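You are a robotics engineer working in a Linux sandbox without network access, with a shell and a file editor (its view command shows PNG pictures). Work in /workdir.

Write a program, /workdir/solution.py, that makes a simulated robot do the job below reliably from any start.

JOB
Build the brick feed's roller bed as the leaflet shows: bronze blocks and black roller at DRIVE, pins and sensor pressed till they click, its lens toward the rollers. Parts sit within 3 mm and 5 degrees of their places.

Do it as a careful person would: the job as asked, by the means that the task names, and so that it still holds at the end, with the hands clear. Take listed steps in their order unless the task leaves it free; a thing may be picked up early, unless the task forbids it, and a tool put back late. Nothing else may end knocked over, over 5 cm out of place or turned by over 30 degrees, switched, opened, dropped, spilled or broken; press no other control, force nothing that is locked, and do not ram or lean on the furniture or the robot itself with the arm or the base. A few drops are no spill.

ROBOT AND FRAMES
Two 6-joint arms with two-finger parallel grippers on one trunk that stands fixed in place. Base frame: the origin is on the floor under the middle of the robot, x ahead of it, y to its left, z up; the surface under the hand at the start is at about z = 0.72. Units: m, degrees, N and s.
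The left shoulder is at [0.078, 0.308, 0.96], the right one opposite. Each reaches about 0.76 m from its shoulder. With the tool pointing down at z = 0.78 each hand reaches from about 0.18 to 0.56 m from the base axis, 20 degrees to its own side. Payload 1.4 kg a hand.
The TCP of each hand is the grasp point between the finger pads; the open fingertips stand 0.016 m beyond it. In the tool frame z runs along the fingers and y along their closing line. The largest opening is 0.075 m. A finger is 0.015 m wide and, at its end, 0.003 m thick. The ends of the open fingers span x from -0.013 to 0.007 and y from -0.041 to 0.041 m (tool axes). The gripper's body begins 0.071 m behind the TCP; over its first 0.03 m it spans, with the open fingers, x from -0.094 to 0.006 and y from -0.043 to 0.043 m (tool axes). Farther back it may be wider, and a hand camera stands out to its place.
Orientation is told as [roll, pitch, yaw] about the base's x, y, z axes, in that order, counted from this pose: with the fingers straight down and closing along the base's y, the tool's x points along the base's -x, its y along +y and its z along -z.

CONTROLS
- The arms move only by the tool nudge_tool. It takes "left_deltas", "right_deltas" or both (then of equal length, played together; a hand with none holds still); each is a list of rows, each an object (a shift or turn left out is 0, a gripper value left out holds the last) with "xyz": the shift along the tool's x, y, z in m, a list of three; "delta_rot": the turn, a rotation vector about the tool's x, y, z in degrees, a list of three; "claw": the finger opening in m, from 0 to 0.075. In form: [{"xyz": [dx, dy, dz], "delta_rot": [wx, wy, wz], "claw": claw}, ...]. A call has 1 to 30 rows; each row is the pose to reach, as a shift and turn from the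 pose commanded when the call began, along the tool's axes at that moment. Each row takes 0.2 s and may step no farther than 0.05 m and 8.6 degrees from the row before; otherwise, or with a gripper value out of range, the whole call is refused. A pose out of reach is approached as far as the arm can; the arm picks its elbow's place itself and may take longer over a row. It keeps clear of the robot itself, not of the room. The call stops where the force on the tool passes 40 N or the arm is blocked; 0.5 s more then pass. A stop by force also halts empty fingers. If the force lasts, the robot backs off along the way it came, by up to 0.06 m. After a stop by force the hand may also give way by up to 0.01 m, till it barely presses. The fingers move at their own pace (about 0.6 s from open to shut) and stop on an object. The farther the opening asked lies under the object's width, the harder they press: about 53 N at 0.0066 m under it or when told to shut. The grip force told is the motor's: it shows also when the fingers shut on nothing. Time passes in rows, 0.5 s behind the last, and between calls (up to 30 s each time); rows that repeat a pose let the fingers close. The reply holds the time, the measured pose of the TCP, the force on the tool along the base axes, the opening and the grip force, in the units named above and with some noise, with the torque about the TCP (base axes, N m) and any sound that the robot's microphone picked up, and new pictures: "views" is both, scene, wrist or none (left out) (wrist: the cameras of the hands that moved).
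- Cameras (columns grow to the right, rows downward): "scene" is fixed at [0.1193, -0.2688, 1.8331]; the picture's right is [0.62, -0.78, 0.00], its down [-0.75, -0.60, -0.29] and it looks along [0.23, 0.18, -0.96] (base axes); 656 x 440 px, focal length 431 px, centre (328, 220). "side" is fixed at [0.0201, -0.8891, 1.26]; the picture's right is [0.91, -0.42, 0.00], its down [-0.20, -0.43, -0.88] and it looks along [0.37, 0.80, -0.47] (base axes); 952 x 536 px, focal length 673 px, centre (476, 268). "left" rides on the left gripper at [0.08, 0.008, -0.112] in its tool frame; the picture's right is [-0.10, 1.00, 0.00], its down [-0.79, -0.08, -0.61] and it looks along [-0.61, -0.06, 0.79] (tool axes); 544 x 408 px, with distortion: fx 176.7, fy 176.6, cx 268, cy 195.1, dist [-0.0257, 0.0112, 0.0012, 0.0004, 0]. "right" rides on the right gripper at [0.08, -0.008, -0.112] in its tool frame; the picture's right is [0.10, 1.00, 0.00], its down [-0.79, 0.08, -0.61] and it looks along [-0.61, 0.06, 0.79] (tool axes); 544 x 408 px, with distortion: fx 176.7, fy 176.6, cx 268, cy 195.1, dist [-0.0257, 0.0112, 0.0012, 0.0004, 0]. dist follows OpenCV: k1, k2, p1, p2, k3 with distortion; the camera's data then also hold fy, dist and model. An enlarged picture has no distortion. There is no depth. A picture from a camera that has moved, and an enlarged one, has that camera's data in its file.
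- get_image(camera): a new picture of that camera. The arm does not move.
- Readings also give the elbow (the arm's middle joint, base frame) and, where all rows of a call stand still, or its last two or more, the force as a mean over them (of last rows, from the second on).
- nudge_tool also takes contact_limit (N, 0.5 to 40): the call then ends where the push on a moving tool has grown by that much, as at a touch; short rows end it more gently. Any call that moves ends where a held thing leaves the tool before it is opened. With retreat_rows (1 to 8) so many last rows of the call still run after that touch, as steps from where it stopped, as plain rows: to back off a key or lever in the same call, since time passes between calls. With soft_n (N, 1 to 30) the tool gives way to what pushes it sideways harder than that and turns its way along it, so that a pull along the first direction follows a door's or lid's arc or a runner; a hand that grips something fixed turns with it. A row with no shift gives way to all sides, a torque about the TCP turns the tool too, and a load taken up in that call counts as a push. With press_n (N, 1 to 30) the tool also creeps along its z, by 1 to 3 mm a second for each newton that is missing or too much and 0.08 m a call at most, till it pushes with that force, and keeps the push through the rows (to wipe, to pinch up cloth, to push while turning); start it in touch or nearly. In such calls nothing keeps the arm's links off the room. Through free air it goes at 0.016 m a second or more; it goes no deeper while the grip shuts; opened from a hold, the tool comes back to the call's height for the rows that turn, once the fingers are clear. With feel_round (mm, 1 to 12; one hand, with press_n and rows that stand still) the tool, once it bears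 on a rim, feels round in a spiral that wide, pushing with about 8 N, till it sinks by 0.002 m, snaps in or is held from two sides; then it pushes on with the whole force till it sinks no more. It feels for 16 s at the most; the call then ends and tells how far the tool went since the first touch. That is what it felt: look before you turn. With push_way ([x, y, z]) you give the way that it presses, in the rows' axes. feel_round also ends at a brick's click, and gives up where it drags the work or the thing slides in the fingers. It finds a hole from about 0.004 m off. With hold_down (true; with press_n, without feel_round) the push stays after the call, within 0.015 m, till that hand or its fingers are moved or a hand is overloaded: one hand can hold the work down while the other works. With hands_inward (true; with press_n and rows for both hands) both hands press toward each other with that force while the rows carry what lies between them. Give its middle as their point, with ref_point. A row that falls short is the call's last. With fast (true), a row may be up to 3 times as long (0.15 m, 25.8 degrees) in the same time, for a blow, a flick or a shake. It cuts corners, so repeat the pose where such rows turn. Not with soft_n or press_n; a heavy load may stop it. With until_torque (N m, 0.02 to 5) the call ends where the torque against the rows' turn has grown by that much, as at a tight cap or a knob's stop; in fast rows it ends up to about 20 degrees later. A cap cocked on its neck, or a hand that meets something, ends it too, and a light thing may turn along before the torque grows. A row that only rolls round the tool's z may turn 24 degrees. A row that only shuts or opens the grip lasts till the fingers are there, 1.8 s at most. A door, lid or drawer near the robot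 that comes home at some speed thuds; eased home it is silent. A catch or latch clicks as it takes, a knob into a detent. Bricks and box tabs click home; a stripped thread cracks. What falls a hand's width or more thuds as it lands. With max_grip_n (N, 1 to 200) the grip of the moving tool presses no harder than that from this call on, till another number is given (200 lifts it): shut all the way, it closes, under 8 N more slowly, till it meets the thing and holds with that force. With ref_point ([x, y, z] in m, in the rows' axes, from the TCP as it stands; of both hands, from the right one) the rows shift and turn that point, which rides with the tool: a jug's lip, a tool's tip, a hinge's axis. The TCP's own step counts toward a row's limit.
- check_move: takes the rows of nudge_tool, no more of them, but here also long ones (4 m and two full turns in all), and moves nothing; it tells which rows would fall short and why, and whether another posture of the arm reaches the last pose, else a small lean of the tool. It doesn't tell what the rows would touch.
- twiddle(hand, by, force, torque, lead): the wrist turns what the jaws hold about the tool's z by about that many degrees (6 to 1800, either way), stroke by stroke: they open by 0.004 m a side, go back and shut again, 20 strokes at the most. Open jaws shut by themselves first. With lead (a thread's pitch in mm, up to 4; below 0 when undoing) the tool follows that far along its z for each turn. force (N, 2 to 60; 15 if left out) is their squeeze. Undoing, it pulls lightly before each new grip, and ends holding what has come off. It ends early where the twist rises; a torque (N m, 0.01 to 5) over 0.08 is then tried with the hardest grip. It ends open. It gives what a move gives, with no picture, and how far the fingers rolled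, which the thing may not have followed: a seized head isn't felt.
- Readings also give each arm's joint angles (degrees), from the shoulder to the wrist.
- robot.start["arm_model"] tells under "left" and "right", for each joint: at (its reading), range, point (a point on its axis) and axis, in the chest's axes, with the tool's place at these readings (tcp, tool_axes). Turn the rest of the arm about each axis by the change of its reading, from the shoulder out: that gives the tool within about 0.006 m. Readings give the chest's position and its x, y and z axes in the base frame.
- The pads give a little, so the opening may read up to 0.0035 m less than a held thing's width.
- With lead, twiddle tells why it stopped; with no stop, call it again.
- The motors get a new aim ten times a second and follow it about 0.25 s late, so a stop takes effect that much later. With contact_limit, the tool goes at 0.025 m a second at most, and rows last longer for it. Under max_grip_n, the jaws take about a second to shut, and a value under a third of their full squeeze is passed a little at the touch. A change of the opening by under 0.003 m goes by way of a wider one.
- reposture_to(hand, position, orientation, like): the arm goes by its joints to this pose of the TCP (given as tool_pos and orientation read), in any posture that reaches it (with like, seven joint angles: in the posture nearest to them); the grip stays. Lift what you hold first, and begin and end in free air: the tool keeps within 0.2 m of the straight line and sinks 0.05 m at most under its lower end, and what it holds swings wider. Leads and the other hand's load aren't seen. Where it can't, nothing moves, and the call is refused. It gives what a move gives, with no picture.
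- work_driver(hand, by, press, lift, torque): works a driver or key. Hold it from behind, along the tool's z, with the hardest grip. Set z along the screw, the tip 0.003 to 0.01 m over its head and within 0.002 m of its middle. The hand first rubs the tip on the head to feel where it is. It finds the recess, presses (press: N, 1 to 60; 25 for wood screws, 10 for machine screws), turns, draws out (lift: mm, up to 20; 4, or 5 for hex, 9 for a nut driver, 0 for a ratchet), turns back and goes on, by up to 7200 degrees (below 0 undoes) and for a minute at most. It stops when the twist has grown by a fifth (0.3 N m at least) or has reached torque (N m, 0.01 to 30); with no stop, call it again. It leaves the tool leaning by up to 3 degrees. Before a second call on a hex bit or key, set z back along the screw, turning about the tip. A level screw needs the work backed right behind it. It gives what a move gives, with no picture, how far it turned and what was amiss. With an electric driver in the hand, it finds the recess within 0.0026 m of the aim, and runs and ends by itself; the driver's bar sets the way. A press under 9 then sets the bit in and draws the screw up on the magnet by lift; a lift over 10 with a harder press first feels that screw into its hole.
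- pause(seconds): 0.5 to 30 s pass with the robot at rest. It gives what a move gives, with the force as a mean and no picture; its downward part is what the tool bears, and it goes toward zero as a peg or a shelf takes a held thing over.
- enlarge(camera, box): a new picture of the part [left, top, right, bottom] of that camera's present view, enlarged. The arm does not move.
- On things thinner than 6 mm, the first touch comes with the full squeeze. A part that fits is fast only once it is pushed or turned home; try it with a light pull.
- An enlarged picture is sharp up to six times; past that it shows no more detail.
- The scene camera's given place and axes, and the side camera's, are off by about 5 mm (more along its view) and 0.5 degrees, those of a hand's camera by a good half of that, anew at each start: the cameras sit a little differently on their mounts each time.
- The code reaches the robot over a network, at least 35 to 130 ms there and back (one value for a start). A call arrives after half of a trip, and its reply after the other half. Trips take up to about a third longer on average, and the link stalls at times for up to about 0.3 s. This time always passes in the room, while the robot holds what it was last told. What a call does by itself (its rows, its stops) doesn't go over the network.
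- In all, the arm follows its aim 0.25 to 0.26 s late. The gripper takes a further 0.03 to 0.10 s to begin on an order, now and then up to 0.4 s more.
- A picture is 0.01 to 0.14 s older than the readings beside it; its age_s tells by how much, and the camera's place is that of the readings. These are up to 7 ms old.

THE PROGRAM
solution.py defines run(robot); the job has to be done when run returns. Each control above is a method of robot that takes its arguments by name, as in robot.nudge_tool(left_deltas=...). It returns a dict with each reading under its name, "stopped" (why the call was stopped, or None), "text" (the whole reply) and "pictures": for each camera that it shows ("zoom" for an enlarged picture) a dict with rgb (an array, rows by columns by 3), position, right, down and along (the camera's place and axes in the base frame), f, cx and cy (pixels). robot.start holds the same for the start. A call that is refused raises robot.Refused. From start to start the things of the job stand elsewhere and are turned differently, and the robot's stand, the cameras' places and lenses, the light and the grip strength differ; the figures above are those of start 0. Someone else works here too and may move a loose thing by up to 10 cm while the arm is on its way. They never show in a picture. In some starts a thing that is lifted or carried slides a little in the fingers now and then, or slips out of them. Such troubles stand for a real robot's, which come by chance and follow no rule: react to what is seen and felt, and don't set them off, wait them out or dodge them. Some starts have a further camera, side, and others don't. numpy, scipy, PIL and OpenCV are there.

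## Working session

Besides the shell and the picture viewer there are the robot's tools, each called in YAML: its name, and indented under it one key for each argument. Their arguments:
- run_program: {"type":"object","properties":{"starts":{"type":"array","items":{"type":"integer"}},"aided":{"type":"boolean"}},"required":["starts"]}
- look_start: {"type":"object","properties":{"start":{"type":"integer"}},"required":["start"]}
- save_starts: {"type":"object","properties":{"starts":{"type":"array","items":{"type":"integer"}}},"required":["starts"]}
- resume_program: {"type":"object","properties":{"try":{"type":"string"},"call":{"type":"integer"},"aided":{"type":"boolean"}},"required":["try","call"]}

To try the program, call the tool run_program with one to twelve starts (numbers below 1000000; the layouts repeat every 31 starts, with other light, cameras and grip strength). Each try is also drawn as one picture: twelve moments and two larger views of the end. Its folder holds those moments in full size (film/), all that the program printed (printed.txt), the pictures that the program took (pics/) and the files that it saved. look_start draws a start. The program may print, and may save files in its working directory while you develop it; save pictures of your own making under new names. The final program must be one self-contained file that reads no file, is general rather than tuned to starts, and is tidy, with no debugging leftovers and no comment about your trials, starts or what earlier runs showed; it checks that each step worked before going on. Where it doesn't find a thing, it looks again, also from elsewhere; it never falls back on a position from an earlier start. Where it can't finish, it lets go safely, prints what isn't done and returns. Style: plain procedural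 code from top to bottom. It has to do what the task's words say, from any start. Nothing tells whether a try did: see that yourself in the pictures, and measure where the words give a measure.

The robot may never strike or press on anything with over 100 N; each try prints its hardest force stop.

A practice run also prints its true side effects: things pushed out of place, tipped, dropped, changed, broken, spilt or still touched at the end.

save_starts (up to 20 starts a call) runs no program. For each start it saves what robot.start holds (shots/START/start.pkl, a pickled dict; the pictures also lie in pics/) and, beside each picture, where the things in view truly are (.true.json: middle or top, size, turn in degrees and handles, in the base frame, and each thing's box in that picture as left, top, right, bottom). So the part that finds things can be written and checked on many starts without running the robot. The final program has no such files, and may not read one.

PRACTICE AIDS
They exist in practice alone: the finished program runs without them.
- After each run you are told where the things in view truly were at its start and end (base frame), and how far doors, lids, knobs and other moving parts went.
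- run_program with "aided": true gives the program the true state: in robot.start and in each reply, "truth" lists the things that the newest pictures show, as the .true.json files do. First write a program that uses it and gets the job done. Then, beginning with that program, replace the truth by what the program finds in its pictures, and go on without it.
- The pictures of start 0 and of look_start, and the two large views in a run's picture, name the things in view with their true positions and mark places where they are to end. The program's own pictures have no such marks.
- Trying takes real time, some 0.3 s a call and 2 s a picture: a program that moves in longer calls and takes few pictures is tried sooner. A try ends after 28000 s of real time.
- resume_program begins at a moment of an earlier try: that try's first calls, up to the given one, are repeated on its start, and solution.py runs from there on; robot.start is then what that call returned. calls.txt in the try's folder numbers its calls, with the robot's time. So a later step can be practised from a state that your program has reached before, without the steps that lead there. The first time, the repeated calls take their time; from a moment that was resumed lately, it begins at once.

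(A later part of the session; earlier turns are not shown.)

run_program:
  starts: [5,7,9,2,0,4,8,11,13,16]

```text
start 5: the program ran to its end; ended at 1326 s after 745 calls; force stops 1, the hardest at 40 N; side effects: rb roller3 is still touched; picture: runs/013_start5/film.png
truly, at the start (base frame, m): bronze bearing block middle [0.37, 0.114, 0.733], turned 22.0 degrees; bronze bearing block middle [0.363, 0.031, 0.733], turned -136.0 degrees; nylon bearing block middle [0.446, 0.146, 0.733], turned 26.0 degrees; nylon bearing block middle [0.497, 0.121, 0.733], turned 91.0 degrees; nylon bearing block middle [0.541, 0.154, 0.733], turned -93.0 degrees; nylon bearing block middle [0.601, 0.115, 0.733], turned -23.0 degrees; nylon bearing block middle [0.714, 0.228, 0.733], turned 130.0 degrees; nylon bearing block middle [0.553, 0.105, 0.733], turned -67.0 degrees; drive roller middle [0.46, -0.431, 0.74], turned 180.0 degrees; steel roller middle [0.527, -0.425, 0.74], turned 180.0 degrees; steel roller middle [0.593, -0.425, 0.74], turned 180.0 degrees; steel roller middle [0.66, -0.425, 0.74], turned 180.0 degrees; keeper bar middle [0.56, 0.055, 0.733], turned 0.0 degrees; keeper bar middle [0.541, 0.006, 0.733], turned -2.0 degrees; lock pin middle [0.352, -0.081, 0.728], turned -52.0 degrees; lock pin middle [0.342, -0.113, 0.728], turned 89.0 degrees
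truly, at the end (base frame, m): bronze bearing block middle [0.64, -0.07, 0.763], turned -90.0 degrees; bronze bearing block middle [0.5, -0.07, 0.763], turned -90.0 degrees; nylon bearing block middle [0.446, 0.146, 0.733], turned 26.0 degrees; nylon bearing block middle [0.64, -0.13, 0.763], turned 90.0 degrees; nylon bearing block middle [0.5, -0.13, 0.763], turned -90.0 degrees; nylon bearing block middle [0.364, 0.068, 0.733], turned 32.0 degrees; nylon bearing block middle [0.349, 0.147, 0.733], turned -149.0 degrees; nylon bearing block middle [0.64, -0.251, 0.763], turned -89.0 degrees; drive roller middle [0.577, -0.07, 0.767], turned -90.0 degrees; steel roller middle [0.568, -0.182, 0.754], turned 90.0 degrees; steel roller middle [0.563, -0.159, 0.791], turned -86.0 degrees; steel roller middle [0.66, -0.425, 0.74], turned 180.0 degrees; keeper bar middle [0.56, 0.055, 0.733], turned 0.0 degrees; keeper bar middle [0.541, 0.006, 0.733], turned -2.0 degrees; lock pin middle [0.352, -0.081, 0.728], turned -52.0 degrees; lock pin middle [0.342, -0.113, 0.728], turned 89.0 degrees
crash

start 7: the program ran to its end; ended at 947 s after 509 calls; force stops 0; side effects: rb roller3 is still touched; picture: runs/013_start7/film.png
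truly, at the start (base frame, m): bronze bearing block middle [0.301, 0.058, 0.733], turned -106.0 degrees; bronze bearing block middle [0.245, 0.023, 0.733], turned 9.0 degrees; nylon bearing block middle [0.336, 0.007, 0.733], turned -71.0 degrees; nylon bearing block middle [0.353, 0.068, 0.733], turned -154.0 degrees; nylon bearing block middle [0.492, 0.125, 0.733], turned -83.0 degrees; nylon bearing block middle [0.427, 0.07, 0.733], turned 42.0 degrees; nylon bearing block middle [0.611, 0.159, 0.733], turned -173.0 degrees; nylon bearing block middle [0.599, 0.062, 0.733], turned 15.0 degrees; drive roller middle [0.41, -0.481, 0.74], turned 180.0 degrees; steel roller middle [0.477, -0.475, 0.74], turned 180.0 degrees; steel roller middle [0.543, -0.475, 0.74], turned 180.0 degrees; steel roller middle [0.61, -0.475, 0.74], turned 180.0 degrees; keeper bar middle [0.51, 0.005, 0.733], turned 0.0 degrees; keeper bar middle [0.51, -0.041, 0.733], turned 0.0 degrees; lock pin middle [0.32, -0.082, 0.728], turned 82.0 degrees; lock pin middle [0.238, -0.151, 0.728], turned 75.0 degrees
truly, at the end (base frame, m): bronze bearing block middle [0.45, -0.12, 0.763], turned -90.0 degrees; bronze bearing block middle [0.59, -0.12, 0.763], turned -90.0 degrees; nylon bearing block middle [0.45, -0.18, 0.763], turned -90.0 degrees; nylon bearing block middle [0.45, -0.24, 0.763], turned -90.0 degrees; nylon bearing block middle [0.59, -0.181, 0.763], turned -90.0 degrees; nylon bearing block middle [0.45, -0.3, 0.763], turned 90.0 degrees; nylon bearing block middle [0.59, -0.3, 0.763], turned -90.0 degrees; nylon bearing block middle [0.59, -0.24, 0.763], turned -90.0 degrees; drive roller middle [0.527, -0.12, 0.767], turned -90.0 degrees; steel roller middle [0.52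, -0.24, 0.767], turned -90.0 degrees; steel roller middle [0.531, -0.299, 0.783], turned -92.0 degrees; steel roller middle [0.61, -0.475, 0.74], turned 180.0 degrees; keeper bar middle [0.51, 0.005, 0.733], turned 0.0 degrees; keeper bar middle [0.51, -0.041, 0.733], turned 0.0 degrees; lock pin middle [0.32, -0.082, 0.728], turned 82.0 degrees; lock pin middle [0.238, -0.151, 0.728], turned 75.0 degrees
crash

start 9: the program ran to its end; ended at 669 s after 352 calls; force stops 0; side effects: none; picture: runs/013_start9/film.png
truly, at the start (base frame, m): bronze bearing block middle [0.346, 0.271, 0.733], turned -79.0 degrees; bronze bearing block middle [0.302, 0.217, 0.733], turned -165.0 degrees; nylon bearing block middle [0.572, 0.36, 0.733], turned 46.0 degrees; nylon bearing block middle [0.486, 0.309, 0.733], turned -93.0 degrees; nylon bearing block middle [0.652, 0.256, 0.733], turned -121.0 degrees; nylon bearing block middle [0.554, 0.257, 0.733], turned -85.0 degrees; nylon bearing block middle [0.675, 0.346, 0.733], turned 85.0 degrees; nylon bearing block middle [0.559, 0.307, 0.733], turned -78.0 degrees; drive roller middle [0.41, -0.281, 0.74], turned 180.0 degrees; steel roller middle [0.477, -0.275, 0.74], turned 180.0 degrees; steel roller middle [0.543, -0.275, 0.74], turned 180.0 degrees; steel roller middle [0.61, -0.275, 0.74], turned 180.0 degrees; keeper bar middle [0.51, 0.205, 0.733], turned 0.0 degrees; keeper bar middle [0.51, 0.159, 0.733], turned 0.0 degrees; lock pin middle [0.294, 0.131, 0.728], turned 143.0 degrees; lock pin middle [0.278, 0.005, 0.728], turned 139.0 degrees
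truly, at the end (base frame, m): bronze bearing block middle [0.59, 0.08, 0.763], turned -90.0 degrees; bronze bearing block middle [0.45, 0.08, 0.763], turned 90.0 degrees; nylon bearing block middle [0.45, -0.04, 0.763], turned -90.0 degrees; nylon bearing block middle [0.45, 0.02, 0.763], turned -90.0 degrees; nylon bearing block middle [0.59, -0.04, 0.763], turned -90.0 degrees; nylon bearing block middle [0.59, 0.02, 0.763], turned -90.0 degrees; nylon bearing block middle [0.59, -0.1, 0.763], turned 90.0 degrees; nylon bearing block middle [0.45, -0.1, 0.763], turned -90.0 degrees; drive roller middle [0.525, 0.08, 0.767], turned -90.0 degrees; steel roller middle [0.52, -0.1, 0.767], turned -90.0 degrees; steel roller middle [0.52, -0.04, 0.767], turned -90.0 degrees; steel roller middle [0.519, 0.02, 0.767], turned 90.0 degrees; keeper bar middle [0.51, 0.205, 0.733], turned 0.0 degrees; keeper bar middle [0.51, 0.159, 0.733], turned 0.0 degrees; lock pin middle [0.294, 0.131, 0.728], turned 143.0 degrees; lock pin middle [0.278, 0.005, 0.728], turned 139.0 degrees

start 2: the program ran to its end; ended at 772 s after 423 calls; force stops 0; side effects: rb roller3 is still touched; picture: runs/013_start2/film.png
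truly, at the start (base frame, m): bronze bearing block middle [0.369, 0.157, 0.733], turned 122.0 degrees; bronze bearing block middle [0.353, 0.209, 0.733], turned 8.0 degrees; nylon bearing block middle [0.53, 0.245, 0.733], turned 106.0 degrees; nylon bearing block middle [0.499, 0.196, 0.733], turned -131.0 degrees; nylon bearing block middle [0.606, 0.296, 0.733], turned 64.0 degrees; nylon bearing block middle [0.616, 0.219, 0.733], turned -118.0 degrees; nylon bearing block middle [0.667, 0.297, 0.733], turned 73.0 degrees; nylon bearing block middle [0.695, 0.211, 0.733], turned -75.0 degrees; drive roller middle [0.46, -0.331, 0.74], turned 180.0 degrees; steel roller middle [0.527, -0.325, 0.74], turned 180.0 degrees; steel roller middle [0.593, -0.325, 0.74], turned 180.0 degrees; steel roller middle [0.66, -0.325, 0.74], turned 180.0 degrees; keeper bar middle [0.555, 0.15, 0.733], turned 1.0 degrees; keeper bar middle [0.56, 0.109, 0.733], turned 0.0 degrees; lock pin middle [0.471, 0.067, 0.728], turned 177.0 degrees; lock pin middle [0.326, -0.01, 0.728], turned -112.0 degrees
truly, at the end (base frame, m): bronze bearing block middle [0.64, 0.03, 0.763], turned 90.0 degrees; bronze bearing block middle [0.5, 0.03, 0.763], turned -90.0 degrees; nylon bearing block middle [0.5, -0.03, 0.763], turned 90.0 degrees; nylon bearing block middle [0.502, -0.089, 0.784], turned 95.0 degrees; nylon bearing block middle [0.606, 0.296, 0.733], turned 64.0 degrees; nylon bearing block middle [0.616, 0.219, 0.733], turned -118.0 degrees; nylon bearing block middle [0.667, 0.297, 0.733], turned 73.0 degrees; nylon bearing block middle [0.695, 0.211, 0.733], turned -75.0 degrees; drive roller middle [0.575, 0.03, 0.767], turned -90.0 degrees; steel roller middle [0.57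, -0.159, 0.754], turned -90.0 degrees; steel roller middle [0.554, -0.156, 0.794], turned -90.0 degrees; steel roller middle [0.66, -0.325, 0.74], turned 180.0 degrees; keeper bar middle [0.555, 0.15, 0.733], turned 1.0 degrees; keeper bar middle [0.56, 0.109, 0.733], turned 0.0 degrees; lock pin middle [0.471, 0.067, 0.728], turned 177.0 degrees; lock pin middle [0.326, -0.01, 0.728], turned -112.0 degrees
crash

start 0: the program ran to its end; ended at 525 s after 266 calls; force stops 0; side effects: none; picture: runs/013_start0/film.png
truly, at the start (base frame, m): bronze bearing block middle [0.24, 0.061, 0.733], turned -116.0 degrees; bronze bearing block middle [0.237, -0.058, 0.733], turned -6.0 degrees; nylon bearing block middle [0.423, 0.152, 0.733], turned 148.0 degrees; nylon bearing block middle [0.468, 0.108, 0.733], turned -89.0 degrees; nylon bearing block middle [0.626, 0.165, 0.733], turned 20.0 degrees; nylon bearing block middle [0.542, 0.14, 0.733], turned -119.0 degrees; nylon bearing block middle [0.582, 0.13, 0.733], turned 90.0 degrees; nylon bearing block middle [0.746, 0.074, 0.733], turned -31.0 degrees; drive roller middle [0.41, -0.431, 0.74], turned 180.0 degrees; steel roller middle [0.477, -0.425, 0.74], turned 180.0 degrees; steel roller middle [0.543, -0.425, 0.74], turned 180.0 degrees; steel roller middle [0.61, -0.425, 0.74], turned 180.0 degrees; keeper bar middle [0.528, 0.055, 0.733], turned 1.0 degrees; keeper bar middle [0.51, 0.009, 0.733], turned 0.0 degrees; lock pin middle [0.318, 0.028, 0.728], turned 123.0 degrees; lock pin middle [0.299, -0.035, 0.728], turned 86.0 degrees
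truly, at the end (base frame, m): bronze bearing block middle [0.24, 0.061, 0.733], turned -116.0 degrees; bronze bearing block middle [0.237, -0.058, 0.733], turned -6.0 degrees; nylon bearing block middle [0.423, 0.152, 0.733], turned 148.0 degrees; nylon bearing block middle [0.468, 0.108, 0.733], turned -89.0 degrees; nylon bearing block middle [0.626, 0.165, 0.733], turned 20.0 degrees; nylon bearing block middle [0.542, 0.14, 0.733], turned -119.0 degrees; nylon bearing block middle [0.582, 0.13, 0.733], turned 90.0 degrees; nylon bearing block middle [0.746, 0.074, 0.733], turned -31.0 degrees; drive roller middle [0.41, -0.431, 0.74], turned 180.0 degrees; steel roller middle [0.477, -0.425, 0.74], turned 180.0 degrees; steel roller middle [0.543, -0.425, 0.74], turned 180.0 degrees; steel roller middle [0.61, -0.425, 0.74], turned 180.0 degrees; keeper bar middle [0.59, -0.16, 0.781], turned 90.0 degrees; keeper bar middle [0.45, -0.161, 0.781], turned 90.0 degrees; lock pin middle [0.349, 0.011, 0.728], turned 137.0 degrees; lock pin middle [0.299, -0.035, 0.728], turned 86.0 degrees

start 4: the program ran to its end; ended at 638 s after 281 calls; force stops 0; side effects: rb pin3 is still touched; picture: runs/013_start4/film.png
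truly, at the start (base frame, m): bronze bearing block middle [0.304, 0.136, 0.733], turned -117.0 degrees; bronze bearing block middle [0.458, 0.159, 0.733], turned -111.0 degrees; nylon bearing block middle [0.398, 0.169, 0.733], turned -89.0 degrees; nylon bearing block middle [0.522, 0.2, 0.733], turned -79.0 degrees; nylon bearing block middle [0.621, 0.23, 0.733], turned -120.0 degrees; nylon bearing block middle [0.596, 0.178, 0.733], turned -87.0 degrees; nylon bearing block middle [0.704, 0.23, 0.733], turned -8.0 degrees; nylon bearing block middle [0.764, 0.142, 0.733], turned -107.0 degrees; drive roller middle [0.46, -0.381, 0.74], turned 180.0 degrees; steel roller middle [0.527, -0.375, 0.74], turned 180.0 degrees; steel roller middle [0.593, -0.375, 0.74], turned 180.0 degrees; steel roller middle [0.66, -0.375, 0.74], turned 180.0 degrees; keeper bar middle [0.536, 0.104, 0.733], turned 1.0 degrees; keeper bar middle [0.56, 0.059, 0.733], turned 0.0 degrees; lock pin middle [0.353, -0.065, 0.728], turned -22.0 degrees; lock pin middle [0.445, -0.087, 0.743], turned -169.0 degrees
truly, at the end (base frame, m): bronze bearing block middle [0.304, 0.136, 0.733], turned -117.0 degrees; bronze bearing block middle [0.458, 0.159, 0.733], turned -111.0 degrees; nylon bearing block middle [0.398, 0.169, 0.733], turned -89.0 degrees; nylon bearing block middle [0.522, 0.2, 0.733], turned -79.0 degrees; nylon bearing block middle [0.621, 0.23, 0.733], turned -120.0 degrees; nylon bearing block middle [0.596, 0.178, 0.733], turned -87.0 degrees; nylon bearing block middle [0.704, 0.23, 0.733], turned -8.0 degrees; nylon bearing block middle [0.764, 0.142, 0.733], turned -107.0 degrees; drive roller middle [0.46, -0.381, 0.74], turned 180.0 degrees; steel roller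 middle [0.527, -0.375, 0.74], turned 180.0 degrees; steel roller middle [0.593, -0.375, 0.74], turned 180.0 degrees; steel roller middle [0.66, -0.375, 0.74], turned 180.0 degrees; keeper bar middle [0.64, -0.111, 0.781], turned 90.0 degrees; keeper bar middle [0.5, -0.11, 0.781], turned 90.0 degrees; lock pin middle [0.353, -0.065, 0.728], turned -22.0 degrees; lock pin middle [0.445, -0.087, 0.743], turned -169.0 degrees
crash

start 8: the program ran to its end; ended at 750 s after 386 calls; force stops 0; side effects: none; picture: runs/013_start8/film.png
truly, at the start (base frame, m): bronze bearing block middle [0.331, 0.186, 0.733], turned -106.0 degrees; bronze bearing block middle [0.287, 0.09, 0.733], turned -85.0 degrees; nylon bearing block middle [0.57, 0.212, 0.733], turned -103.0 degrees; nylon bearing block middle [0.386, 0.168, 0.733], turned 22.0 degrees; nylon bearing block middle [0.683, 0.286, 0.733], turned -2.0 degrees; nylon bearing block middle [0.552, 0.163, 0.733], turned 77.0 degrees; nylon bearing block middle [0.768, 0.14, 0.733], turned -127.0 degrees; nylon bearing block middle [0.606, 0.165, 0.733], turned 24.0 degrees; drive roller middle [0.41, -0.381, 0.74], turned 180.0 degrees; steel roller middle [0.477, -0.375, 0.74], turned 180.0 degrees; steel roller middle [0.543, -0.375, 0.74], turned 180.0 degrees; steel roller middle [0.61, -0.375, 0.74], turned 180.0 degrees; keeper bar middle [0.527, 0.105, 0.733], turned 1.0 degrees; keeper bar middle [0.51, 0.059, 0.733], turned 0.0 degrees; lock pin middle [0.347, 0.076, 0.728], turned -96.0 degrees; lock pin middle [0.327, 0.013, 0.728], turned 137.0 degrees
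truly, at the end (base frame, m): bronze bearing block middle [0.331, 0.186, 0.733], turned -106.0 degrees; bronze bearing block middle [0.287, 0.09, 0.733], turned -85.0 degrees; nylon bearing block middle [0.57, 0.212, 0.733], turned -103.0 degrees; nylon bearing block middle [0.386, 0.168, 0.733], turned 22.0 degrees; nylon bearing block middle [0.683, 0.286, 0.733], turned -2.0 degrees; nylon bearing block middle [0.552, 0.163, 0.733], turned 77.0 degrees; nylon bearing block middle [0.768, 0.14, 0.733], turned -127.0 degrees; nylon bearing block middle [0.606, 0.165, 0.733], turned 24.0 degrees; drive roller middle [0.41, -0.381, 0.74], turned 180.0 degrees; steel roller middle [0.477, -0.375, 0.74], turned 180.0 degrees; steel roller middle [0.543, -0.375, 0.74], turned 180.0 degrees; steel roller middle [0.61, -0.375, 0.74], turned 180.0 degrees; keeper bar middle [0.59, -0.11, 0.781], turned 90.0 degrees; keeper bar middle [0.45, -0.11, 0.781], turned 90.0 degrees; lock pin middle [0.347, 0.076, 0.728], turned -96.0 degrees; lock pin middle [0.248, -0.046, 0.728], turned 30.0 degrees

start 11: the program ran to its end; ended at 541 s after 257 calls; force stops 0; side effects: rb keeper2 is still touched; picture: runs/013_start11/film.png
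truly, at the start (base frame, m): bronze bearing block middle [0.42, 0.235, 0.733], turned -150.0 degrees; bronze bearing block middle [0.359, 0.204, 0.733], turned 86.0 degrees; nylon bearing block middle [0.548, 0.262, 0.733], turned -74.0 degrees; nylon bearing block middle [0.485, 0.218, 0.733], turned -80.0 degrees; nylon bearing block middle [0.66, 0.256, 0.733], turned -11.0 degrees; nylon bearing block middle [0.599, 0.213, 0.733], turned -165.0 degrees; nylon bearing block middle [0.794, 0.211, 0.733], turned -140.0 degrees; nylon bearing block middle [0.659, 0.204, 0.733], turned -99.0 degrees; drive roller middle [0.461, -0.331, 0.74], turned -180.0 degrees; steel roller middle [0.528, -0.325, 0.74], turned 180.0 degrees; steel roller middle [0.593, -0.325, 0.74], turned -180.0 degrees; steel roller middle [0.66, -0.325, 0.74], turned -180.0 degrees; keeper bar middle [0.552, 0.155, 0.733], turned 4.0 degrees; keeper bar middle [0.56, 0.109, 0.733], turned 0.0 degrees; lock pin middle [0.325, 0.118, 0.728], turned 144.0 degrees; lock pin middle [0.343, 0.01, 0.728], turned 162.0 degrees
truly, at the end (base frame, m): bronze bearing block middle [0.42, 0.235, 0.733], turned -150.0 degrees; bronze bearing block middle [0.359, 0.204, 0.733], turned 86.0 degrees; nylon bearing block middle [0.548, 0.262, 0.733], turned -74.0 degrees; nylon bearing block middle [0.485, 0.218, 0.733], turned -80.0 degrees; nylon bearing block middle [0.66, 0.256, 0.733], turned -11.0 degrees; nylon bearing block middle [0.599, 0.213, 0.733], turned -165.0 degrees; nylon bearing block middle [0.794, 0.211, 0.733], turned -140.0 degrees; nylon bearing block middle [0.659, 0.204, 0.733], turned -99.0 degrees; drive roller middle [0.461, -0.331, 0.74], turned -180.0 degrees; steel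 roller middle [0.528, -0.325, 0.74], turned 180.0 degrees; steel roller middle [0.593, -0.325, 0.74], turned -180.0 degrees; steel roller middle [0.66, -0.325, 0.74], turned -180.0 degrees; keeper bar middle [0.5, -0.061, 0.781], turned -90.0 degrees; keeper bar middle [0.553, 0.111, 0.786], turned 0.0 degrees; lock pin middle [0.325, 0.118, 0.728], turned 144.0 degrees; lock pin middle [0.343, 0.01, 0.728], turned 162.0 degrees
crash

start 13: the program ran to its end; ended at 515 s after 277 calls; force stops 0; side effects: rb pin1 is still touched; picture: runs/013_start13/film.png
truly, at the start (base frame, m): bronze bearing block middle [0.243, 0.051, 0.733], turned 77.0 degrees; bronze bearing block middle [0.293, 0.068, 0.733], turned -101.0 degrees; nylon bearing block middle [0.358, 0.174, 0.733], turned 57.0 degrees; nylon bearing block middle [0.49, 0.131, 0.733], turned -106.0 degrees; nylon bearing block middle [0.633, 0.151, 0.733], turned -105.0 degrees; nylon bearing block middle [0.579, 0.121, 0.733], turned -89.0 degrees; nylon bearing block middle [0.644, 0.246, 0.733], turned -136.0 degrees; nylon bearing block middle [0.686, 0.05, 0.733], turned -60.0 degrees; drive roller middle [0.41, -0.431, 0.74], turned 180.0 degrees; steel roller middle [0.477, -0.425, 0.74], turned 180.0 degrees; steel roller middle [0.543, -0.425, 0.74], turned 180.0 degrees; steel roller middle [0.61, -0.425, 0.74], turned 180.0 degrees; keeper bar middle [0.49, 0.053, 0.733], turned 5.0 degrees; keeper bar middle [0.517, 0.01, 0.733], turned 0.0 degrees; lock pin middle [0.319, 0.013, 0.728], turned 156.0 degrees; lock pin middle [0.314, -0.073, 0.728], turned -47.0 degrees
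truly, at the end (base frame, m): bronze bearing block middle [0.243, 0.051, 0.733], turned 77.0 degrees; bronze bearing block middle [0.293, 0.068, 0.733], turned -101.0 degrees; nylon bearing block middle [0.358, 0.174, 0.733], turned 57.0 degrees; nylon bearing block middle [0.49, 0.131, 0.733], turned -106.0 degrees; nylon bearing block middle [0.633, 0.151, 0.733], turned -105.0 degrees; nylon bearing block middle [0.579, 0.121, 0.733], turned -89.0 degrees; nylon bearing block middle [0.644, 0.246, 0.733], turned -136.0 degrees; nylon bearing block middle [0.686, 0.05, 0.733], turned -60.0 degrees; drive roller middle [0.41, -0.431, 0.74], turned 180.0 degrees; steel roller middle [0.477, -0.425, 0.74], turned 180.0 degrees; steel roller middle [0.543, -0.425, 0.74], turned 180.0 degrees; steel roller middle [0.61, -0.425, 0.74], turned 180.0 degrees; keeper bar middle [0.59, -0.16, 0.781], turned 90.0 degrees; keeper bar middle [0.45, -0.161, 0.781], turned 90.0 degrees; lock pin middle [0.449, -0.04, 0.79], turned -23.0 degrees; lock pin middle [0.314, -0.073, 0.728], turned -47.0 degrees
crash

start 16: the program ran to its end; ended at 1208 s after 580 calls; force stops 0; side effects: rb pin1 is still touched; picture: runs/013_start16/film.png
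truly, at the start (base frame, m): bronze bearing block middle [0.347, 0.078, 0.733], turned -76.0 degrees; bronze bearing block middle [0.396, 0.062, 0.733], turned -102.0 degrees; nylon bearing block middle [0.473, 0.11, 0.733], turned 100.0 degrees; nylon bearing block middle [0.601, 0.057, 0.733], turned 84.0 degrees; nylon bearing block middle [0.634, 0.117, 0.733], turned 68.0 degrees; nylon bearing block middle [0.54, 0.108, 0.733], turned -37.0 degrees; nylon bearing block middle [0.579, 0.234, 0.733], turned -167.0 degrees; nylon bearing block middle [0.697, -0.028, 0.733], turned 75.0 degrees; drive roller middle [0.41, -0.481, 0.74], turned 180.0 degrees; steel roller middle [0.477, -0.475, 0.74], turned 180.0 degrees; steel roller middle [0.543, -0.475, 0.74], turned 180.0 degrees; steel roller middle [0.61, -0.475, 0.74], turned 180.0 degrees; keeper bar middle [0.51, 0.005, 0.733], turned 0.0 degrees; keeper bar middle [0.51, -0.041, 0.733], turned 0.0 degrees; lock pin middle [0.3, -0.186, 0.728], turned -147.0 degrees; lock pin middle [0.347, -0.179, 0.728], turned 19.0 degrees
truly, at the end (base frame, m): bronze bearing block middle [0.347, 0.078, 0.733], turned -76.0 degrees; bronze bearing block middle [0.396, 0.062, 0.733], turned -102.0 degrees; nylon bearing block middle [0.473, 0.11, 0.733], turned 100.0 degrees; nylon bearing block middle [0.601, 0.057, 0.733], turned 84.0 degrees; nylon bearing block middle [0.634, 0.117, 0.733], turned 68.0 degrees; nylon bearing block middle [0.54, 0.108, 0.733], turned -37.0 degrees; nylon bearing block middle [0.579, 0.234, 0.733], turned -167.0 degrees; nylon bearing block middle [0.697, -0.028, 0.733], turned 75.0 degrees; drive roller middle [0.41, -0.481, 0.74], turned 180.0 degrees; steel roller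 middle [0.477, -0.475, 0.74], turned 180.0 degrees; steel roller middle [0.543, -0.475, 0.74], turned 180.0 degrees; steel roller middle [0.61, -0.475, 0.74], turned 180.0 degrees; keeper bar middle [0.276, -0.247, 0.725], turned 105.0 degrees; keeper bar middle [0.45, -0.21, 0.781], turned -90.0 degrees; lock pin middle [0.447, -0.082, 0.862], turned -27.0 degrees; lock pin middle [0.347, -0.179, 0.728], turned 19.0 degrees
crash
```

```bash
cd /workdir; for s in 5 7 2 9; do echo "== $s"; grep -E "MISHAP|PLAN|seat |stuck|in at|Error|Mishap|Refused|STOP|end |direct|set down" runs/013_start$s/log.txt | grep -v "  see" | sed 's/turn.*//; s/  */ /g' | cut -c1-130 | tr '\n' ';' | cut -c1-4200; echo; done
```

```text
== 5
20 PLAN bronze block 0.27 0 [359. 23.5 732.7];49 in at [ 0.8 1.4 14.8] ;53 seat [-0. 1.7 -2. 0.3 0.2 0.1];53 PLAN bronze block 0.48 0 [366.4 106.6 732.6];73 in at [ 1.6 -0.2 17.4] ;77 seat [ 0.7 0.4 -0.2 0.2 0.4 0.2];77 PLAN nylon block 0.52 0 [493.6 112.5 733.1];102 stuck at [ 3.2 -0.4 25.4] ;115 stuck at [ 2.3 -1.2 25.4] ;130 stuck at [ 4.5 -0.5 25.5] ;139 in at [-1.4 -0.4 17.2] ;143 seat [ 0.5 0. -0.5 0. -1.1 0.2];143 PLAN nylon block 0.54 0 [549.4 96.8 733.1];168 stuck at [ 3. 1.2 25.2] ;177 in at [ 0.6 0.3 16.5] ;181 seat [ 0.6 -0.2 -0.2 -0.1 -1.4 -0.1];181 PLAN nylon block 0.54 0 [597.7 106.5 733.1];214 stuck at [-0.4 -1.6 23.5] ;229 stuck at [-0.6 0.8 24.2] ;243 stuck at [-6.1 -1.3 24.6] ;257 stuck at [-0.3 0.4 24.7] ;271 stuck at [ 4.3 -1.7 25.7] ;284 stuck at [-0.3 -0.8 24.4] ;299 stuck at [-9.9 -8. 25. ] ;315 stuck at [-0.4 0.3 24.2] ;315 MISHAP a nylon block does not go in;323 set down [ 1.4 -1. -0.8 0.1 -0.2 -0.1];340 PLAN nylon block 0.59 0 [538. 145.6 733. ];361 in at [ 0.5 0.1 18.5] ;365 seat [-0.5 0.3 0.2 0.2 -0.4 -0.2];365 PLAN nylon block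 1.06 0 [710.9 218.7 733.1];379 > nudge_tool l {} F [0.7 1.1 0. ] w 35.40 g 0.00 STOP stops so far: 1, the hardest at 40 N | stopped in row 2 (left hand): the;379 MISHAP stopped in row 2 (left hand): the force on the tool passed its limit at 40 N (the readings are from after the stop); th;396 PLAN nylon block 0.73 0 [701.2 208.7 733.1];423 stuck at [ 5. -1.6 25.9] ;438 stuck at [ 4.8 -2.9 25.6] ;451 stuck at [ 5.7 -1.5 25.8] ;465 stuck at [ 1. 1.2 26.1] ;478 stuck at [ 2.9 -1.8 25. ] ;492 stuck at [-7.2 -6.7 23.4] ;509 stuck at [ 0.7 0.6 23.5] ;526 stuck at [ 1.4 0.9 24.5] ;526 MISHAP a nylon block does not go in;532 set down [-2.4 6.1 0.2 1.6 0.1 0.1];549 PLAN drive roller 0.08 0 [ 454.1 -434.3 738.8];574 in at [1.8 0.1 4. ] ;578 seat [ 0.5 0.7 0.4 0.1 -0.2 0.1];578 PLAN steel roller 0.04 0 [ 521.5 -434.1 738.7];599 in at [-3.5 -0.6 -2.9] ;603 seat [ -1.9 -0.8 -14.2 -0.7 -1. -0.2];603 MISHAP a steel roller is not seated;619 PLAN steel roller 0.13 0 [ 587.4 -434.6 738. ];647 stuck at [ 3.2 1.5 23.1] ;663 stuck at [ 3.9 5.7 21.6] ;679 stuck at [ 4.1 4.7 20.8] ;695 stuck at [ 0.5 1.8 21.8] ;711 stuck at [ 1.2 19.6 13.9] ;727 stuck at [ 0.8 10.5 17.8] ;743 MISHAP the hand's camera does not find the frame; raise Mishap("the hand's camera does not find the frame");<run_path>.Mishap: the hand's camera does not find the frame; raise Mishap(f"nowhere to put a {name} down");<run_path>.Mishap: nowhere to put a steel roller down;745 end 2738.11;

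== 7
20 PLAN bronze block 0.26 0 [302.8 67.6 732.5];47 in at [-0.8 -0.1 16.3] ;51 seat [ 0.4 0.1 -0.6 -0.1 0.3 0.2];51 PLAN bronze block 0.46 0 [247.1 33.3 732.6];72 in at [ 1.5 -0.2 13.1] ;76 seat [ 0.2 -0.1 -1.7 1.5 -0.1 -0.4];76 PLAN nylon block 0.26 0 [338.1 17.1 732.9];97 in at [ 0.6 0.4 17.5] ;101 seat [ 0. -0.1 -0.2 0.6 0.4 0.3];101 PLAN nylon block 0.27 0 [354. 76.9 733. ];122 in at [-0.5 0.2 14.8] ;126 seat [ 0.2 0.3 -0.3 1. 0.5 0.8];126 PLAN nylon block 0.30 0 [428.3 78.6 732.9];146 in at [ 0.5 -0.1 17.8] ;150 seat [-0.3 0.2 -0.4 0.6 0.5 0.1];150 PLAN nylon block 0.52 0 [493.6 133.3 732.8];179 stuck at [ 2.4 -0.2 24.5] ;187 in at [ 0.3 -0.2 17.5] ;191 seat [ 0.5 -0.2 -0.3 0.1 -1.8 0.6];191 PLAN nylon block 0.82 0 [600.4 70.5 732.9];221 stuck at [-12.9 7.4 24.3] ;232 stuck at [-8.1 2.9 23.1] ;249 stuck at [ 0.7 0.4 23.8] ;263 stuck at [ 9. -6.9 27.6] ;276 stuck at [-10.2 10.6 23.9] ;289 stuck at [-6.6 3. 23.3] ;302 stuck at [ 0.6 -1.1 23.5] ;314 stuck at [ 5.3 1.4 24.5] ;314 MISHAP a nylon block does not go in;322 set down [ 1.5 2.7 0.5 0.9 -0.4 0.1];339 PLAN nylon block 0.44 0 [322.7 -1.9 733. ];361 in at [ 0.5 0.3 15.7] ;365 seat [-0.2 -0.6 -0.8 -0.4 -0.2 -0.1];365 PLAN nylon block 1.48 1 [612.9 167.2 732.8];385 direct inf roundabout 1.42;392 set down [ 0.4 -2.1 -2.1 -0.4 -0. -0. ];395 PLAN nylon block 0.37 0 [320.1 -2.8 733. ];417 in at [ 0.6 -0.3 16. ] ;421 seat [-0.3 -0.3 -0.2 -0.3 -1.3 -0.2];421 PLAN drive roller 0.03 0 [ 410. -466.6 738.3];441 in at [0.6 0.4 1.1] ;445 seat [ 1.1 0.4 -0.1 -0.2 -0.4 0.1];445 PLAN steel roller 0.01 0 [ 477.1 -466.4 738.2];463 in at [-0.6 0.5 0.5] ;467 seat [-0.3 0.6 -0.6 0.5 -0.5 0. ];467 PLAN steel roller 0.07 0 [ 542.8 -466.5 738.9];493 stuck at [ 2. 0.6 13.7] ;507 stuck at [ 1.9 0.2 13.8] ;507 MISHAP a steel roller does not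 go in; raise Mishap(f"a {name} does not go in");<run_path>.Mishap: a steel roller does not go in; raise Mishap(f"nowhere to put a {name} down");<run_path>.Mishap: nowhere to put a steel roller down;509 end 1897.89;

== 2
21 PLAN bronze block 0.29 0 [354.8 217.3 732.6];50 in at [ 0.5 -0.9 15.6] ;54 seat [ 0.1 -1.6 -2.3 -0.4 0.3 0.1];54 PLAN bronze block 0.57 0 [371.3 165.5 732.6];76 in at [ 1.6 0.2 15.5] ;80 seat [-0.2 -0. -0. 0.1 -0.6 -0.9];80 PLAN nylon block 0.36 0 [531.7 253.8 732.8];99 in at [ 0.5 -0.9 16.1] ;103 seat [ 0.1 -1.1 -1. -0.7 0.1 -0.2];103 PLAN nylon block 0.43 0 [501.1 204.3 732.9];131 stuck at [ 5.8 -0.5 24.9] ;139 in at [-0.2 1. 21.5] ;143 seat [ 1.3 0.4 15.6 -0.8 8.4 1.8];143 MISHAP a nylon block is not seated;161 PLAN nylon block 0.43 0 [509.8 -77.1 773.1];171 MISHAP a nylon block is not where it was;188 PLAN nylon block 0.51 0 [510.5 -76.7 770.1];191 MISHAP a nylon block is not where it was;209 PLAN drive roller 0.22 0 [ 463.8 -316.3 738. ];233 in at [0.2 0.1 2.8] ;237 seat [-0.5 0.5 0.1 0.2 -0.3 0.1];237 PLAN steel roller 0.05 0 [ 530.5 -316.4 739. ];261 in at [-4.1 -0.8 -2.7] ;265 seat [ -1.5 -0.1 -12.1 0.5 1. 0. ];265 MISHAP a steel roller is not seated;282 PLAN steel roller 0.10 0 [ 596.4 -316.1 739.1];309 stuck at [ 4. -16.6 14. ] ;325 stuck at [ 2.9 -2.8 20.9] ;341 stuck at [ 1.5 10.6 17.4] ;357 stuck at [ 2.1 12.4 16.5] ;373 stuck at [ 2. 3.1 21.1] ;389 stuck at [ 3.9 16. 13.6] ;405 stuck at [ 4.2 7. 19.6] ;421 stuck at [ 2.1 1. 21.9] ;421 MISHAP a steel roller does not go in; raise Mishap(f"a {name} does not go in");<run_path>.Mishap: a steel roller does not go in; raise Mishap(f"nowhere to put a {name} down");<run_path>.Mishap: nowhere to put a steel roller down;423 end 1637.67;

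== 9
19 PLAN bronze block 0.26 0 [306.1 215.2 732.6];47 in at [ 0.7 -0.9 16. ] ;51 seat [ 0. 0.1 -0.8 0.8 0.2 -0.5];51 PLAN bronze block 0.43 0 [350. 269.1 732.6];71 in at [ 1.6 -0.2 16.2] ;75 seat [ 0.3 0.3 -0.2 0. 0.1 0. ];75 PLAN nylon block 0.26 0 [490. 308.6 732.9];99 in at [ 0.7 -1.3 17.8] ;103 seat [ 0.2 -1. -1.2 -0.5 0.8 0.5];103 PLAN nylon block 0.29 0 [574.7 359.1 732.9];124 in at [ 0.6 -1.7 15. ] ;128 seat [-0.1 -1.9 -1.2 -0.8 0.5 0.1];128 PLAN nylon block 0.34 0 [562.9 306.4 733.1];149 in at [ 0.3 -1.5 16.5] ;153 seat [-0.3 -2.2 -1.5 -0.8 0.3 0.1];153 PLAN nylon block 0.45 0 [557.9 256.5 733. ];173 in at [ 1. 0.3 16.7] ;177 seat [-0. 0.2 -0. -0.2 -0.9 -0.2];177 PLAN nylon block 0.54 0 [656. 256. 732.8];199 in at [ 0.8 0.5 17.5] ;203 seat [ 0.9 0.1 -0.2 -0. -0.4 -0.1];203 PLAN nylon block 0.80 0 [678. 346.2 732.8];226 in at [ 0. 0.1 19.9] ;230 seat [ 0.3 -0.1 -0.3 -0.1 -0.4 0. ];230 PLAN drive roller 0.33 0 [ 417.7 -277.1 739. ];263 in at [-0.3 -0.2 -0. ] ;267 seat [-0.2 0.7 -0.3 -0.1 -0.3 0. ];267 PLAN steel roller 0.04 0 [ 484.7 -276.1 738.7];289 in at [0.2 0.3 1.3] ;293 seat [ 0.2 0.4 0.1 0.4 -0.3 0. ];293 PLAN steel roller 0.12 0 [ 550.9 -275.9 738.2];316 in at [-0. -0.1 0.7] ;320 seat [ 0.3 0.1 -0.1 0.6 -0.2 -0.1];320 PLAN steel roller 0.38 0 [ 617.7 -275.3 738.5];346 in at [-0.7 -0.1 0.8] ;350 seat [-1. 0.5 0.4 -0.5 -0. 0.1];352 end 1344.67;
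```

```bash
cd /workdir; for s in 0 4 8 11 13 16; do echo "== $s"; grep -E "MISHAP|PLAN|seat |stuck|in at|pressed|click|thud|Error|Refused|STOP|end |direct|set down" runs/013_start$s/log.txt | grep -v "  see" | sed 's/turn.*//; s/> nudge_tool . {.*} F//; s/stops so far[^|]*|//; s/  */ /g' | cut -c1-110 | tr '\n' ';' | cut -c1-3000; echo; done
```

```text
== 0
18 MISHAP a sensor is missing;18 PLAN bar 0.56 0 [509.2 2.5 732. ];46 in at [-0.1 -0.4 1.1] ;50 seat [ 0.5 -0.3 1.2 -0.2 0.1 -0.1];50 PLAN bar 1.17 0 [527.9 48.6 730.7];69 in at [-0.2 0.2 0.6] ;73 seat [ 0. 0.5 0.1 0.1 0.9 -0.2];73 PLAN pin 0.35 0 [325.3 28.3 727.5];111 stuck at [ 2.5 -1.7 20.2] ;126 stuck at [ 3.4 -3. 20.5] ;135 in at [ 3.8 -3.2 7.6] ;138 [-0.9 0.8 0.9] w 14.80 g 37.60 STOP stopped in row 5 (left hand): the arm was blocked; the commanded pose ;138 MISHAP stopped in row 5 (left hand): the arm was blocked; the commanded pose is now the measured one;146 set down [ 0.9 -1.3 0. -0.1 -0.2 0.2];160 PLAN pin 0.35 0 [351.5 13.4 727.4];187 stuck at [ 0.3 -2.5 17.1] ;197 in at [ 4.5 -2.7 7.7] ;199 [-1.7 1.1 2.6] w 14.90 g 38.90 STOP stopped in row 5 (left hand): the arm was blocked; the commanded pose ;199 MISHAP stopped in row 5 (left hand): the arm was blocked; the commanded pose is now the measured one;207 set down [-0.8 -0.7 -0.4 -0.4 0.3 0.1];221 PLAN pin 0.35 0 [350.7 11.7 727.4];240 in at [ 2.7 -4.8 7.6] ;243 [ 1.6 -1.8 -0.2] w 14.60 g 37.80 STOP heard: snap | stopped in row 5 (left hand): the arm was blocked; the;243 MISHAP stopped in row 5 (left hand): the arm was blocked; the commanded pose is now the measured one;252 set down [ 1. -1.1 -1.5 -0.3 0. 0.2];266 end 1133.87;

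== 4
18 PLAN sensor 0.26 0 [ 370.8 -258.2 739.2];49 in at [ 2.6 -0.3 0.2] ;53 [-0.8 -0.6 2.5] w 19.20 g 33.60 STOP stopped in row 5 (right hand): the arm was blocked; the commanded pose;53 MISHAP stopped in row 5 (right hand): the arm was blocked; the commanded pose is now the measured one;61 set down [ 1.3 2.2 0.6 0.4 -0.4 0.1];76 PLAN sensor 0.26 0 [361.3 19.1 740.2];98 in at [3.3 0.3 4.4] ;101 [-2.8 -1.4 3. ] w 19.40 g 37.80 STOP stopped in row 5 (right hand): the arm was blocked; the commanded pos;101 MISHAP stopped in row 5 (right hand): the arm was blocked; the commanded pose is now the measured one;108 set down [ 1.7 1.5 2.2 0.5 -0.4 -0. ];123 PLAN sensor 0.26 0 [363.6 20.9 740.2];146 in at [ 0.9 -0.8 2.8] ;149 [ 0.1 -0.8 1.1] w 19.40 g 37.80 STOP stopped in row 5 (right hand): the arm was blocked; the commanded pos;149 MISHAP stopped in row 5 (right hand): the arm was blocked; the commanded pose is now the measured one;155 set down [ 2.2 0.3 1.7 0.3 -0.6 -0.1];170 PLAN bar 1.45 0 [550.8 51.1 732. ];189 in at [-0.3 -0.8 0.1] ;193 seat [ 0.5 -0.2 -0.9 0.5 0.3 -0.1];193 PLAN bar 2.72 1 [527. 96.5 732. ];213 direct inf roundabout 2.28;218 set down [0.3 0.2 0. 0.1 0.1 0.2];221 PLAN bar 1.27 0 [301.9 -21.7 725. ];234 direct 1.34 roundabout 2.27;245 in at [-0.1 0.1 2.6] ;249 seat [-0.1 -0.1 0.1 -0.5 -0.8 0. ];249 PLAN pin 0.36 0 [ 354.8 -193.7 727.5];273 in at [ 0.4 -1.9 7.9] ;279 [-1.9 0.3 1.7] w 14.60 g 33.30 STOP stopped in row 5 (left hand): the arm was blocked; the commanded pose ;279 MISHAP stopped in row 5 (left hand): the arm was blocked; the commanded pose is now the measured one;281 end 1203.80;

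== 8
20 PLAN sensor 1.18 1 [ 310.8 -191. 739.7];37 direct inf roundabout 1.18;41 set down [ 0.6 0.7 3.4 0. 0.1 -0.1];44 PLAN sensor 0.14 0 [270.7 10.3 740. ];65 in at [ 3. -0.1 1.5] ;69 [-1.6 -0.6 3.6] w 19.30 g 40.10 STOP stopped in row 5 (right hand): the arm was blocked; the commanded pose;69 MISHAP stopped in row 5 (right hand): the arm was blocked; the commanded pose is now the measured one;76 set down [ 0.9 2.4 1.2 0.6 -0.3 0.1];93 PLAN sensor 0.14 0 [270.3 10.9 739.9];113 in at [ 2.9 -0.3 1.6] ;118 [-2.1 -0.5 4.3] w 18.90 g 40.80 STOP stopped in row 5 (right hand): the arm was blocked; the commanded pos;118 MISHAP stopped in row 5 (right hand): the arm was blocked; the commanded pose is now the measured one;124 set down [ 1.9 2.6 2.4 0.9 -0.3 0.1];141 PLAN sensor 0.14 0 [271.8 10.8 739.9];160 in at [ 2.6 -0.6 2.5] ;164 [-2. -0.7 2.8] w 19.10 g 40.30 STOP stopped in row 5 (right hand): the arm was blocked; the commanded pose;164 MISHAP stopped in row 5 (right hand): the arm was blocked; the commanded pose is now the measured one;170 set down [ 0.5 1.8 1.1 0.2 -0.1 0.2];187 PLAN bar 0.48 0 [520.4 52.1 733.2];206 in at [-0.4 -0.6 1.2] ;210 seat [-0. 0.1 0.9 0. -0.2 0. ];210 PLAN bar 1.41 0 [537.8 98.7 732.4];234 in at [-0. -0.3 0.6] ;238 seat [ 0. 0.6 0. 0. -0.3 0.4];238 PLAN pin 0.43 0 [343.6 13. 727.7];275 in at [ 0.5 -3.7 7.7] ;279 [1. 0.2 0.1] w 14.90 g 35.90 STOP heard: snap | stopped in row 5 (left hand): the arm was blocked; the com;279 MISHAP stopped in row 5 (left hand): the arm was blocked; the commanded pose is now the measured one;286 set down [ 3.7 -3.2 3.3 -0.7 -0.5 -0. ];303 PLAN pin 0.30 0 [ 261.4 -117.9 727.6];315 MISHAP the hand's camera does not find the frame;323 set down [ 0.6 -0.1 -1.4 0.2 -0. -0. ];339 PLAN pin 0.38 0 [264.6 -63.2 727.6];358 in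 at [2.3 0.7 7. ] ;361 [ 0.1 -0.3 0.2] w 14.70 g 34.80 STOP stopped in row 5 (right hand): the arm was blocked; the commanded pos;361 MISHAP stopped in row 5 (right hand): the arm was blocked; the commanded pose is now the measured one;370 set down [-0.5 1.4 -1.7 1. 0.8 -0.3];386 end 1498.84;

== 11
22 PLAN sensor 1.26 1 [ 328.6 -126. 739.8];39 direct inf roundabout 1.26;44 set down [-0.9 -0.3 -2.6 -0. 0.1 0.1];47 PLAN sensor 0.27 0 [ 349.3 -240.3 740. ];71 stuck at [ 3.4 -0.3 10.2] ;78 in at [3.2 0.1 4.3] ;82 [-3.8 -1.8 2.6] w 19.30 g 34.30 STOP stopped in row 5 (right hand): the arm was blocked; the commanded pose;82 MISHAP stopped in row 5 (right hand): the arm was blocked; the commanded pose is now the measured one;89 set down [ 3.9 3.5 4.4 1.1 -1. 0.1];108 PLAN sensor 0.35 0 [341.6 -79.5 739.9];131 in at [ 4.7 -0. 4.7] ;134 [-1.6 -1.3 2.6] w 19.10 g 34.10 STOP stopped in row 5 (right hand): the arm was blocked; the commanded pos;134 MISHAP stopped in row 5 (right hand): the arm was blocked; the commanded pose is now the measured one;142 set down [ 1.4 1.3 -0.6 0.5 -0.3 0.1];161 PLAN sensor 0.32 0 [342.4 -81.9 739.3];182 in at [ 2. -0.1 2.6] ;185 [ 1.2 -0.2 1.5] w 19.10 g 34.30 STOP stopped in row 5 (right hand): the arm was blocked; the commanded pos;185 MISHAP stopped in row 5 (right hand): the arm was blocked; the commanded pose is now the measured one;194 set down [ 2.4 1.3 -2.8 0.4 -0.6 -0.1];213 PLAN bar 0.88 0 [536.8 146.2 732.5];241 in at [-0.1 0.1 1.8] ;245 seat [ 0.4 -0.9 0.8 -0.1 0.3 -0.2];245 PLAN bar 2.87 1 [545. 100.5 731.9];255 direct inf roundabout inf;255 MISHAP a bar does not go in;257 end 1077.46;

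== 13
22 PLAN sensor 0.18 0 [ 304.4 -376.7 740. ];48 in at [ 0.7 -0. 2.3] ;53 [-1.2 0.5 3.2] w 19.40 g 33.10 STOP stopped in row 5 (right hand): the arm was blocked; the commanded pose ;53 MISHAP stopped in row 5 (right hand): the arm was blocked; the commanded pose is now the measured one;61 set down [ 1. 1.1 -1.6 0.3 -0.2 -0.1];80 PLAN sensor 0.11 0 [410.2 115.9 739.4];103 in at [-0.7 -0.1 3.6] ;108 [-1.5 0.2 4.7] w 19.00 g 35.90 STOP stopped in row 5 (right hand): the arm was blocked; the commanded pose;108 MISHAP stopped in row 5 (right hand): the arm was blocked; the commanded pose is now the measured one;114 set down [ 0.8 1.8 1.9 0.3 -0.4 0.3];133 PLAN sensor 0.11 0 [410.9 116.8 739.4];160 in at [-0.3 0.1 2.6] ;165 [-1.5 -1.1 3.7] w 19.20 g 35.80 STOP stopped in row 5 (right hand): the arm was blocked; the commanded pos;165 MISHAP stopped in row 5 (right hand): the arm was blocked; the commanded pose is now the measured one;172 set down [ 0. 0.8 -0.8 0.2 -0. 0.1];191 PLAN bar 0.60 0 [514.7 -1.4 732.3];212 in at [-0.3 -1.2 0.6] ;216 seat [-0.1 -0.7 0. 0.1 -0.1 0.1];216 PLAN bar 1.12 0 [486.8 41.4 732.4];235 in at [-0.1 -0.4 1.5] ;239 seat [-0.1 0.1 0.8 0. -0.1 -0.2];239 PLAN pin 0.56 0 [320.7 9.6 727.5];269 in at [-0.5 -1.9 9. ] ;275 [ 1.1 -0.1 -0.2] w 14.90 g 32.30 STOP stopped in row 5 (left hand): the arm was blocked; the commanded pos;275 MISHAP stopped in row 5 (left hand): the arm was blocked; the commanded pose is now the measured one;277 end 1003.27;

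== 16
17 PLAN sensor 1.10 1 [ 345.6 -341.4 739.1];34 direct inf roundabout 1.10;38 set down [-0.1 -0.1 3.2 -0.2 -0.1 -0. ];41 PLAN sensor 0.11 0 [309.8 -19.8 740. ];62 stuck at [-3.8 -0.7 7.6] ;78 stuck at [ 4.6 1.2 10.3] ;87 in at [ 0.3 -0.2 4.4] ;90 [-1. -1.1 2.6] w 19.40 g 33.60 STOP stopped in row 5 (right hand): the arm was blocked; the commanded pose ;90 MISHAP stopped in row 5 (right hand): the arm was blocked; the commanded pose is now the measured one;97 set down [ 1. 2.8 4. 0.8 -0.2 0.2];111 PLAN sensor 0.11 0 [267. 33.9 740.1];134 in at [ 2. -0.9 1.5] ;139 [-0.8 -1.2 1.8] w 19.40 g 37.10 STOP stopped in row 5 (right hand): the arm was blocked; the commanded pos;139 MISHAP stopped in row 5 (right hand): the arm was blocked; the commanded pose is now the measured one;145 set down [ 1.6 1.3 3.9 0.4 -0.3 -0.1];159 PLAN sensor 0.11 0 [309.4 -17.4 740.1];182 in at [-1.1 -0.3 2.3] ;188 [1.7 0.4 3.7] w 19.50 g 33.60 STOP stopped in row 5 (right hand): the arm was blocked; the commanded pose ;188 MISHAP stopped in row 5 (right hand): the arm was blocked; the commanded pose is now the measured one;194 set down [ 2. 1.7 2.4 0.4 -0.7 -0.1];208 PLAN bar 0.33 0 [501.7 -52.2 733. ];231 in at [ 0.7 -0.9 2.2] ;235 seat [ 0.8 -0.3 2.2 -0.2 0.2 0. ];235 MISHAP a bar is not seated;248 PLAN bar 0.47 0 [501.9 -6.3 732.9];274 stuck at [ 0.8 1.1 12.2] ;290 stuck at [-0.2 -0.2 13.1] ;307 stuck at [ 3.3 0.3 11.5] ;322 stuck at [-1. 0. 13.2] ;339 stuck at [ 8.5 4.9 11.4] ;352 stuck at [ 1.6 -2.1 12.6] ;368 stuck at [11.6 1.3 11.9] ;382 stuck at [-2.3 -1.4 13.5] ;382 MISHAP a bar does not go in;387 set down [-1.5 -0.2 2.8 0.1 -0. 0.3];400 PLAN bar 0.08 0 [ 268.1 -259.6 729.9];425 stuck at [-0. 1.7 11.7] ;441 stuck at [ 0.4 0.4 11.8] ;458 stuck at [ 2.3 1. 12.2] ;474 stuck at [-3.6 -0.5 11.1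] ;490 stuck at [ 0.8 2.4 12.7] ;505 stuck at [-1. -1.8 13.9] ;520 stuck at [ 2.8 0.7 13.3] ;536 stuck at [-1.7 0.4 12.7] ;536 MISHAP a bar does not go in;542 set down [-1.8 -2. 4.3 -0.7 0.2 0. ];556 PLAN pin 0.41 0 [ 286.1 -188.1 727.6];578 MISHAP the hand's camera does not find the frame;580 end 2563.47;
```

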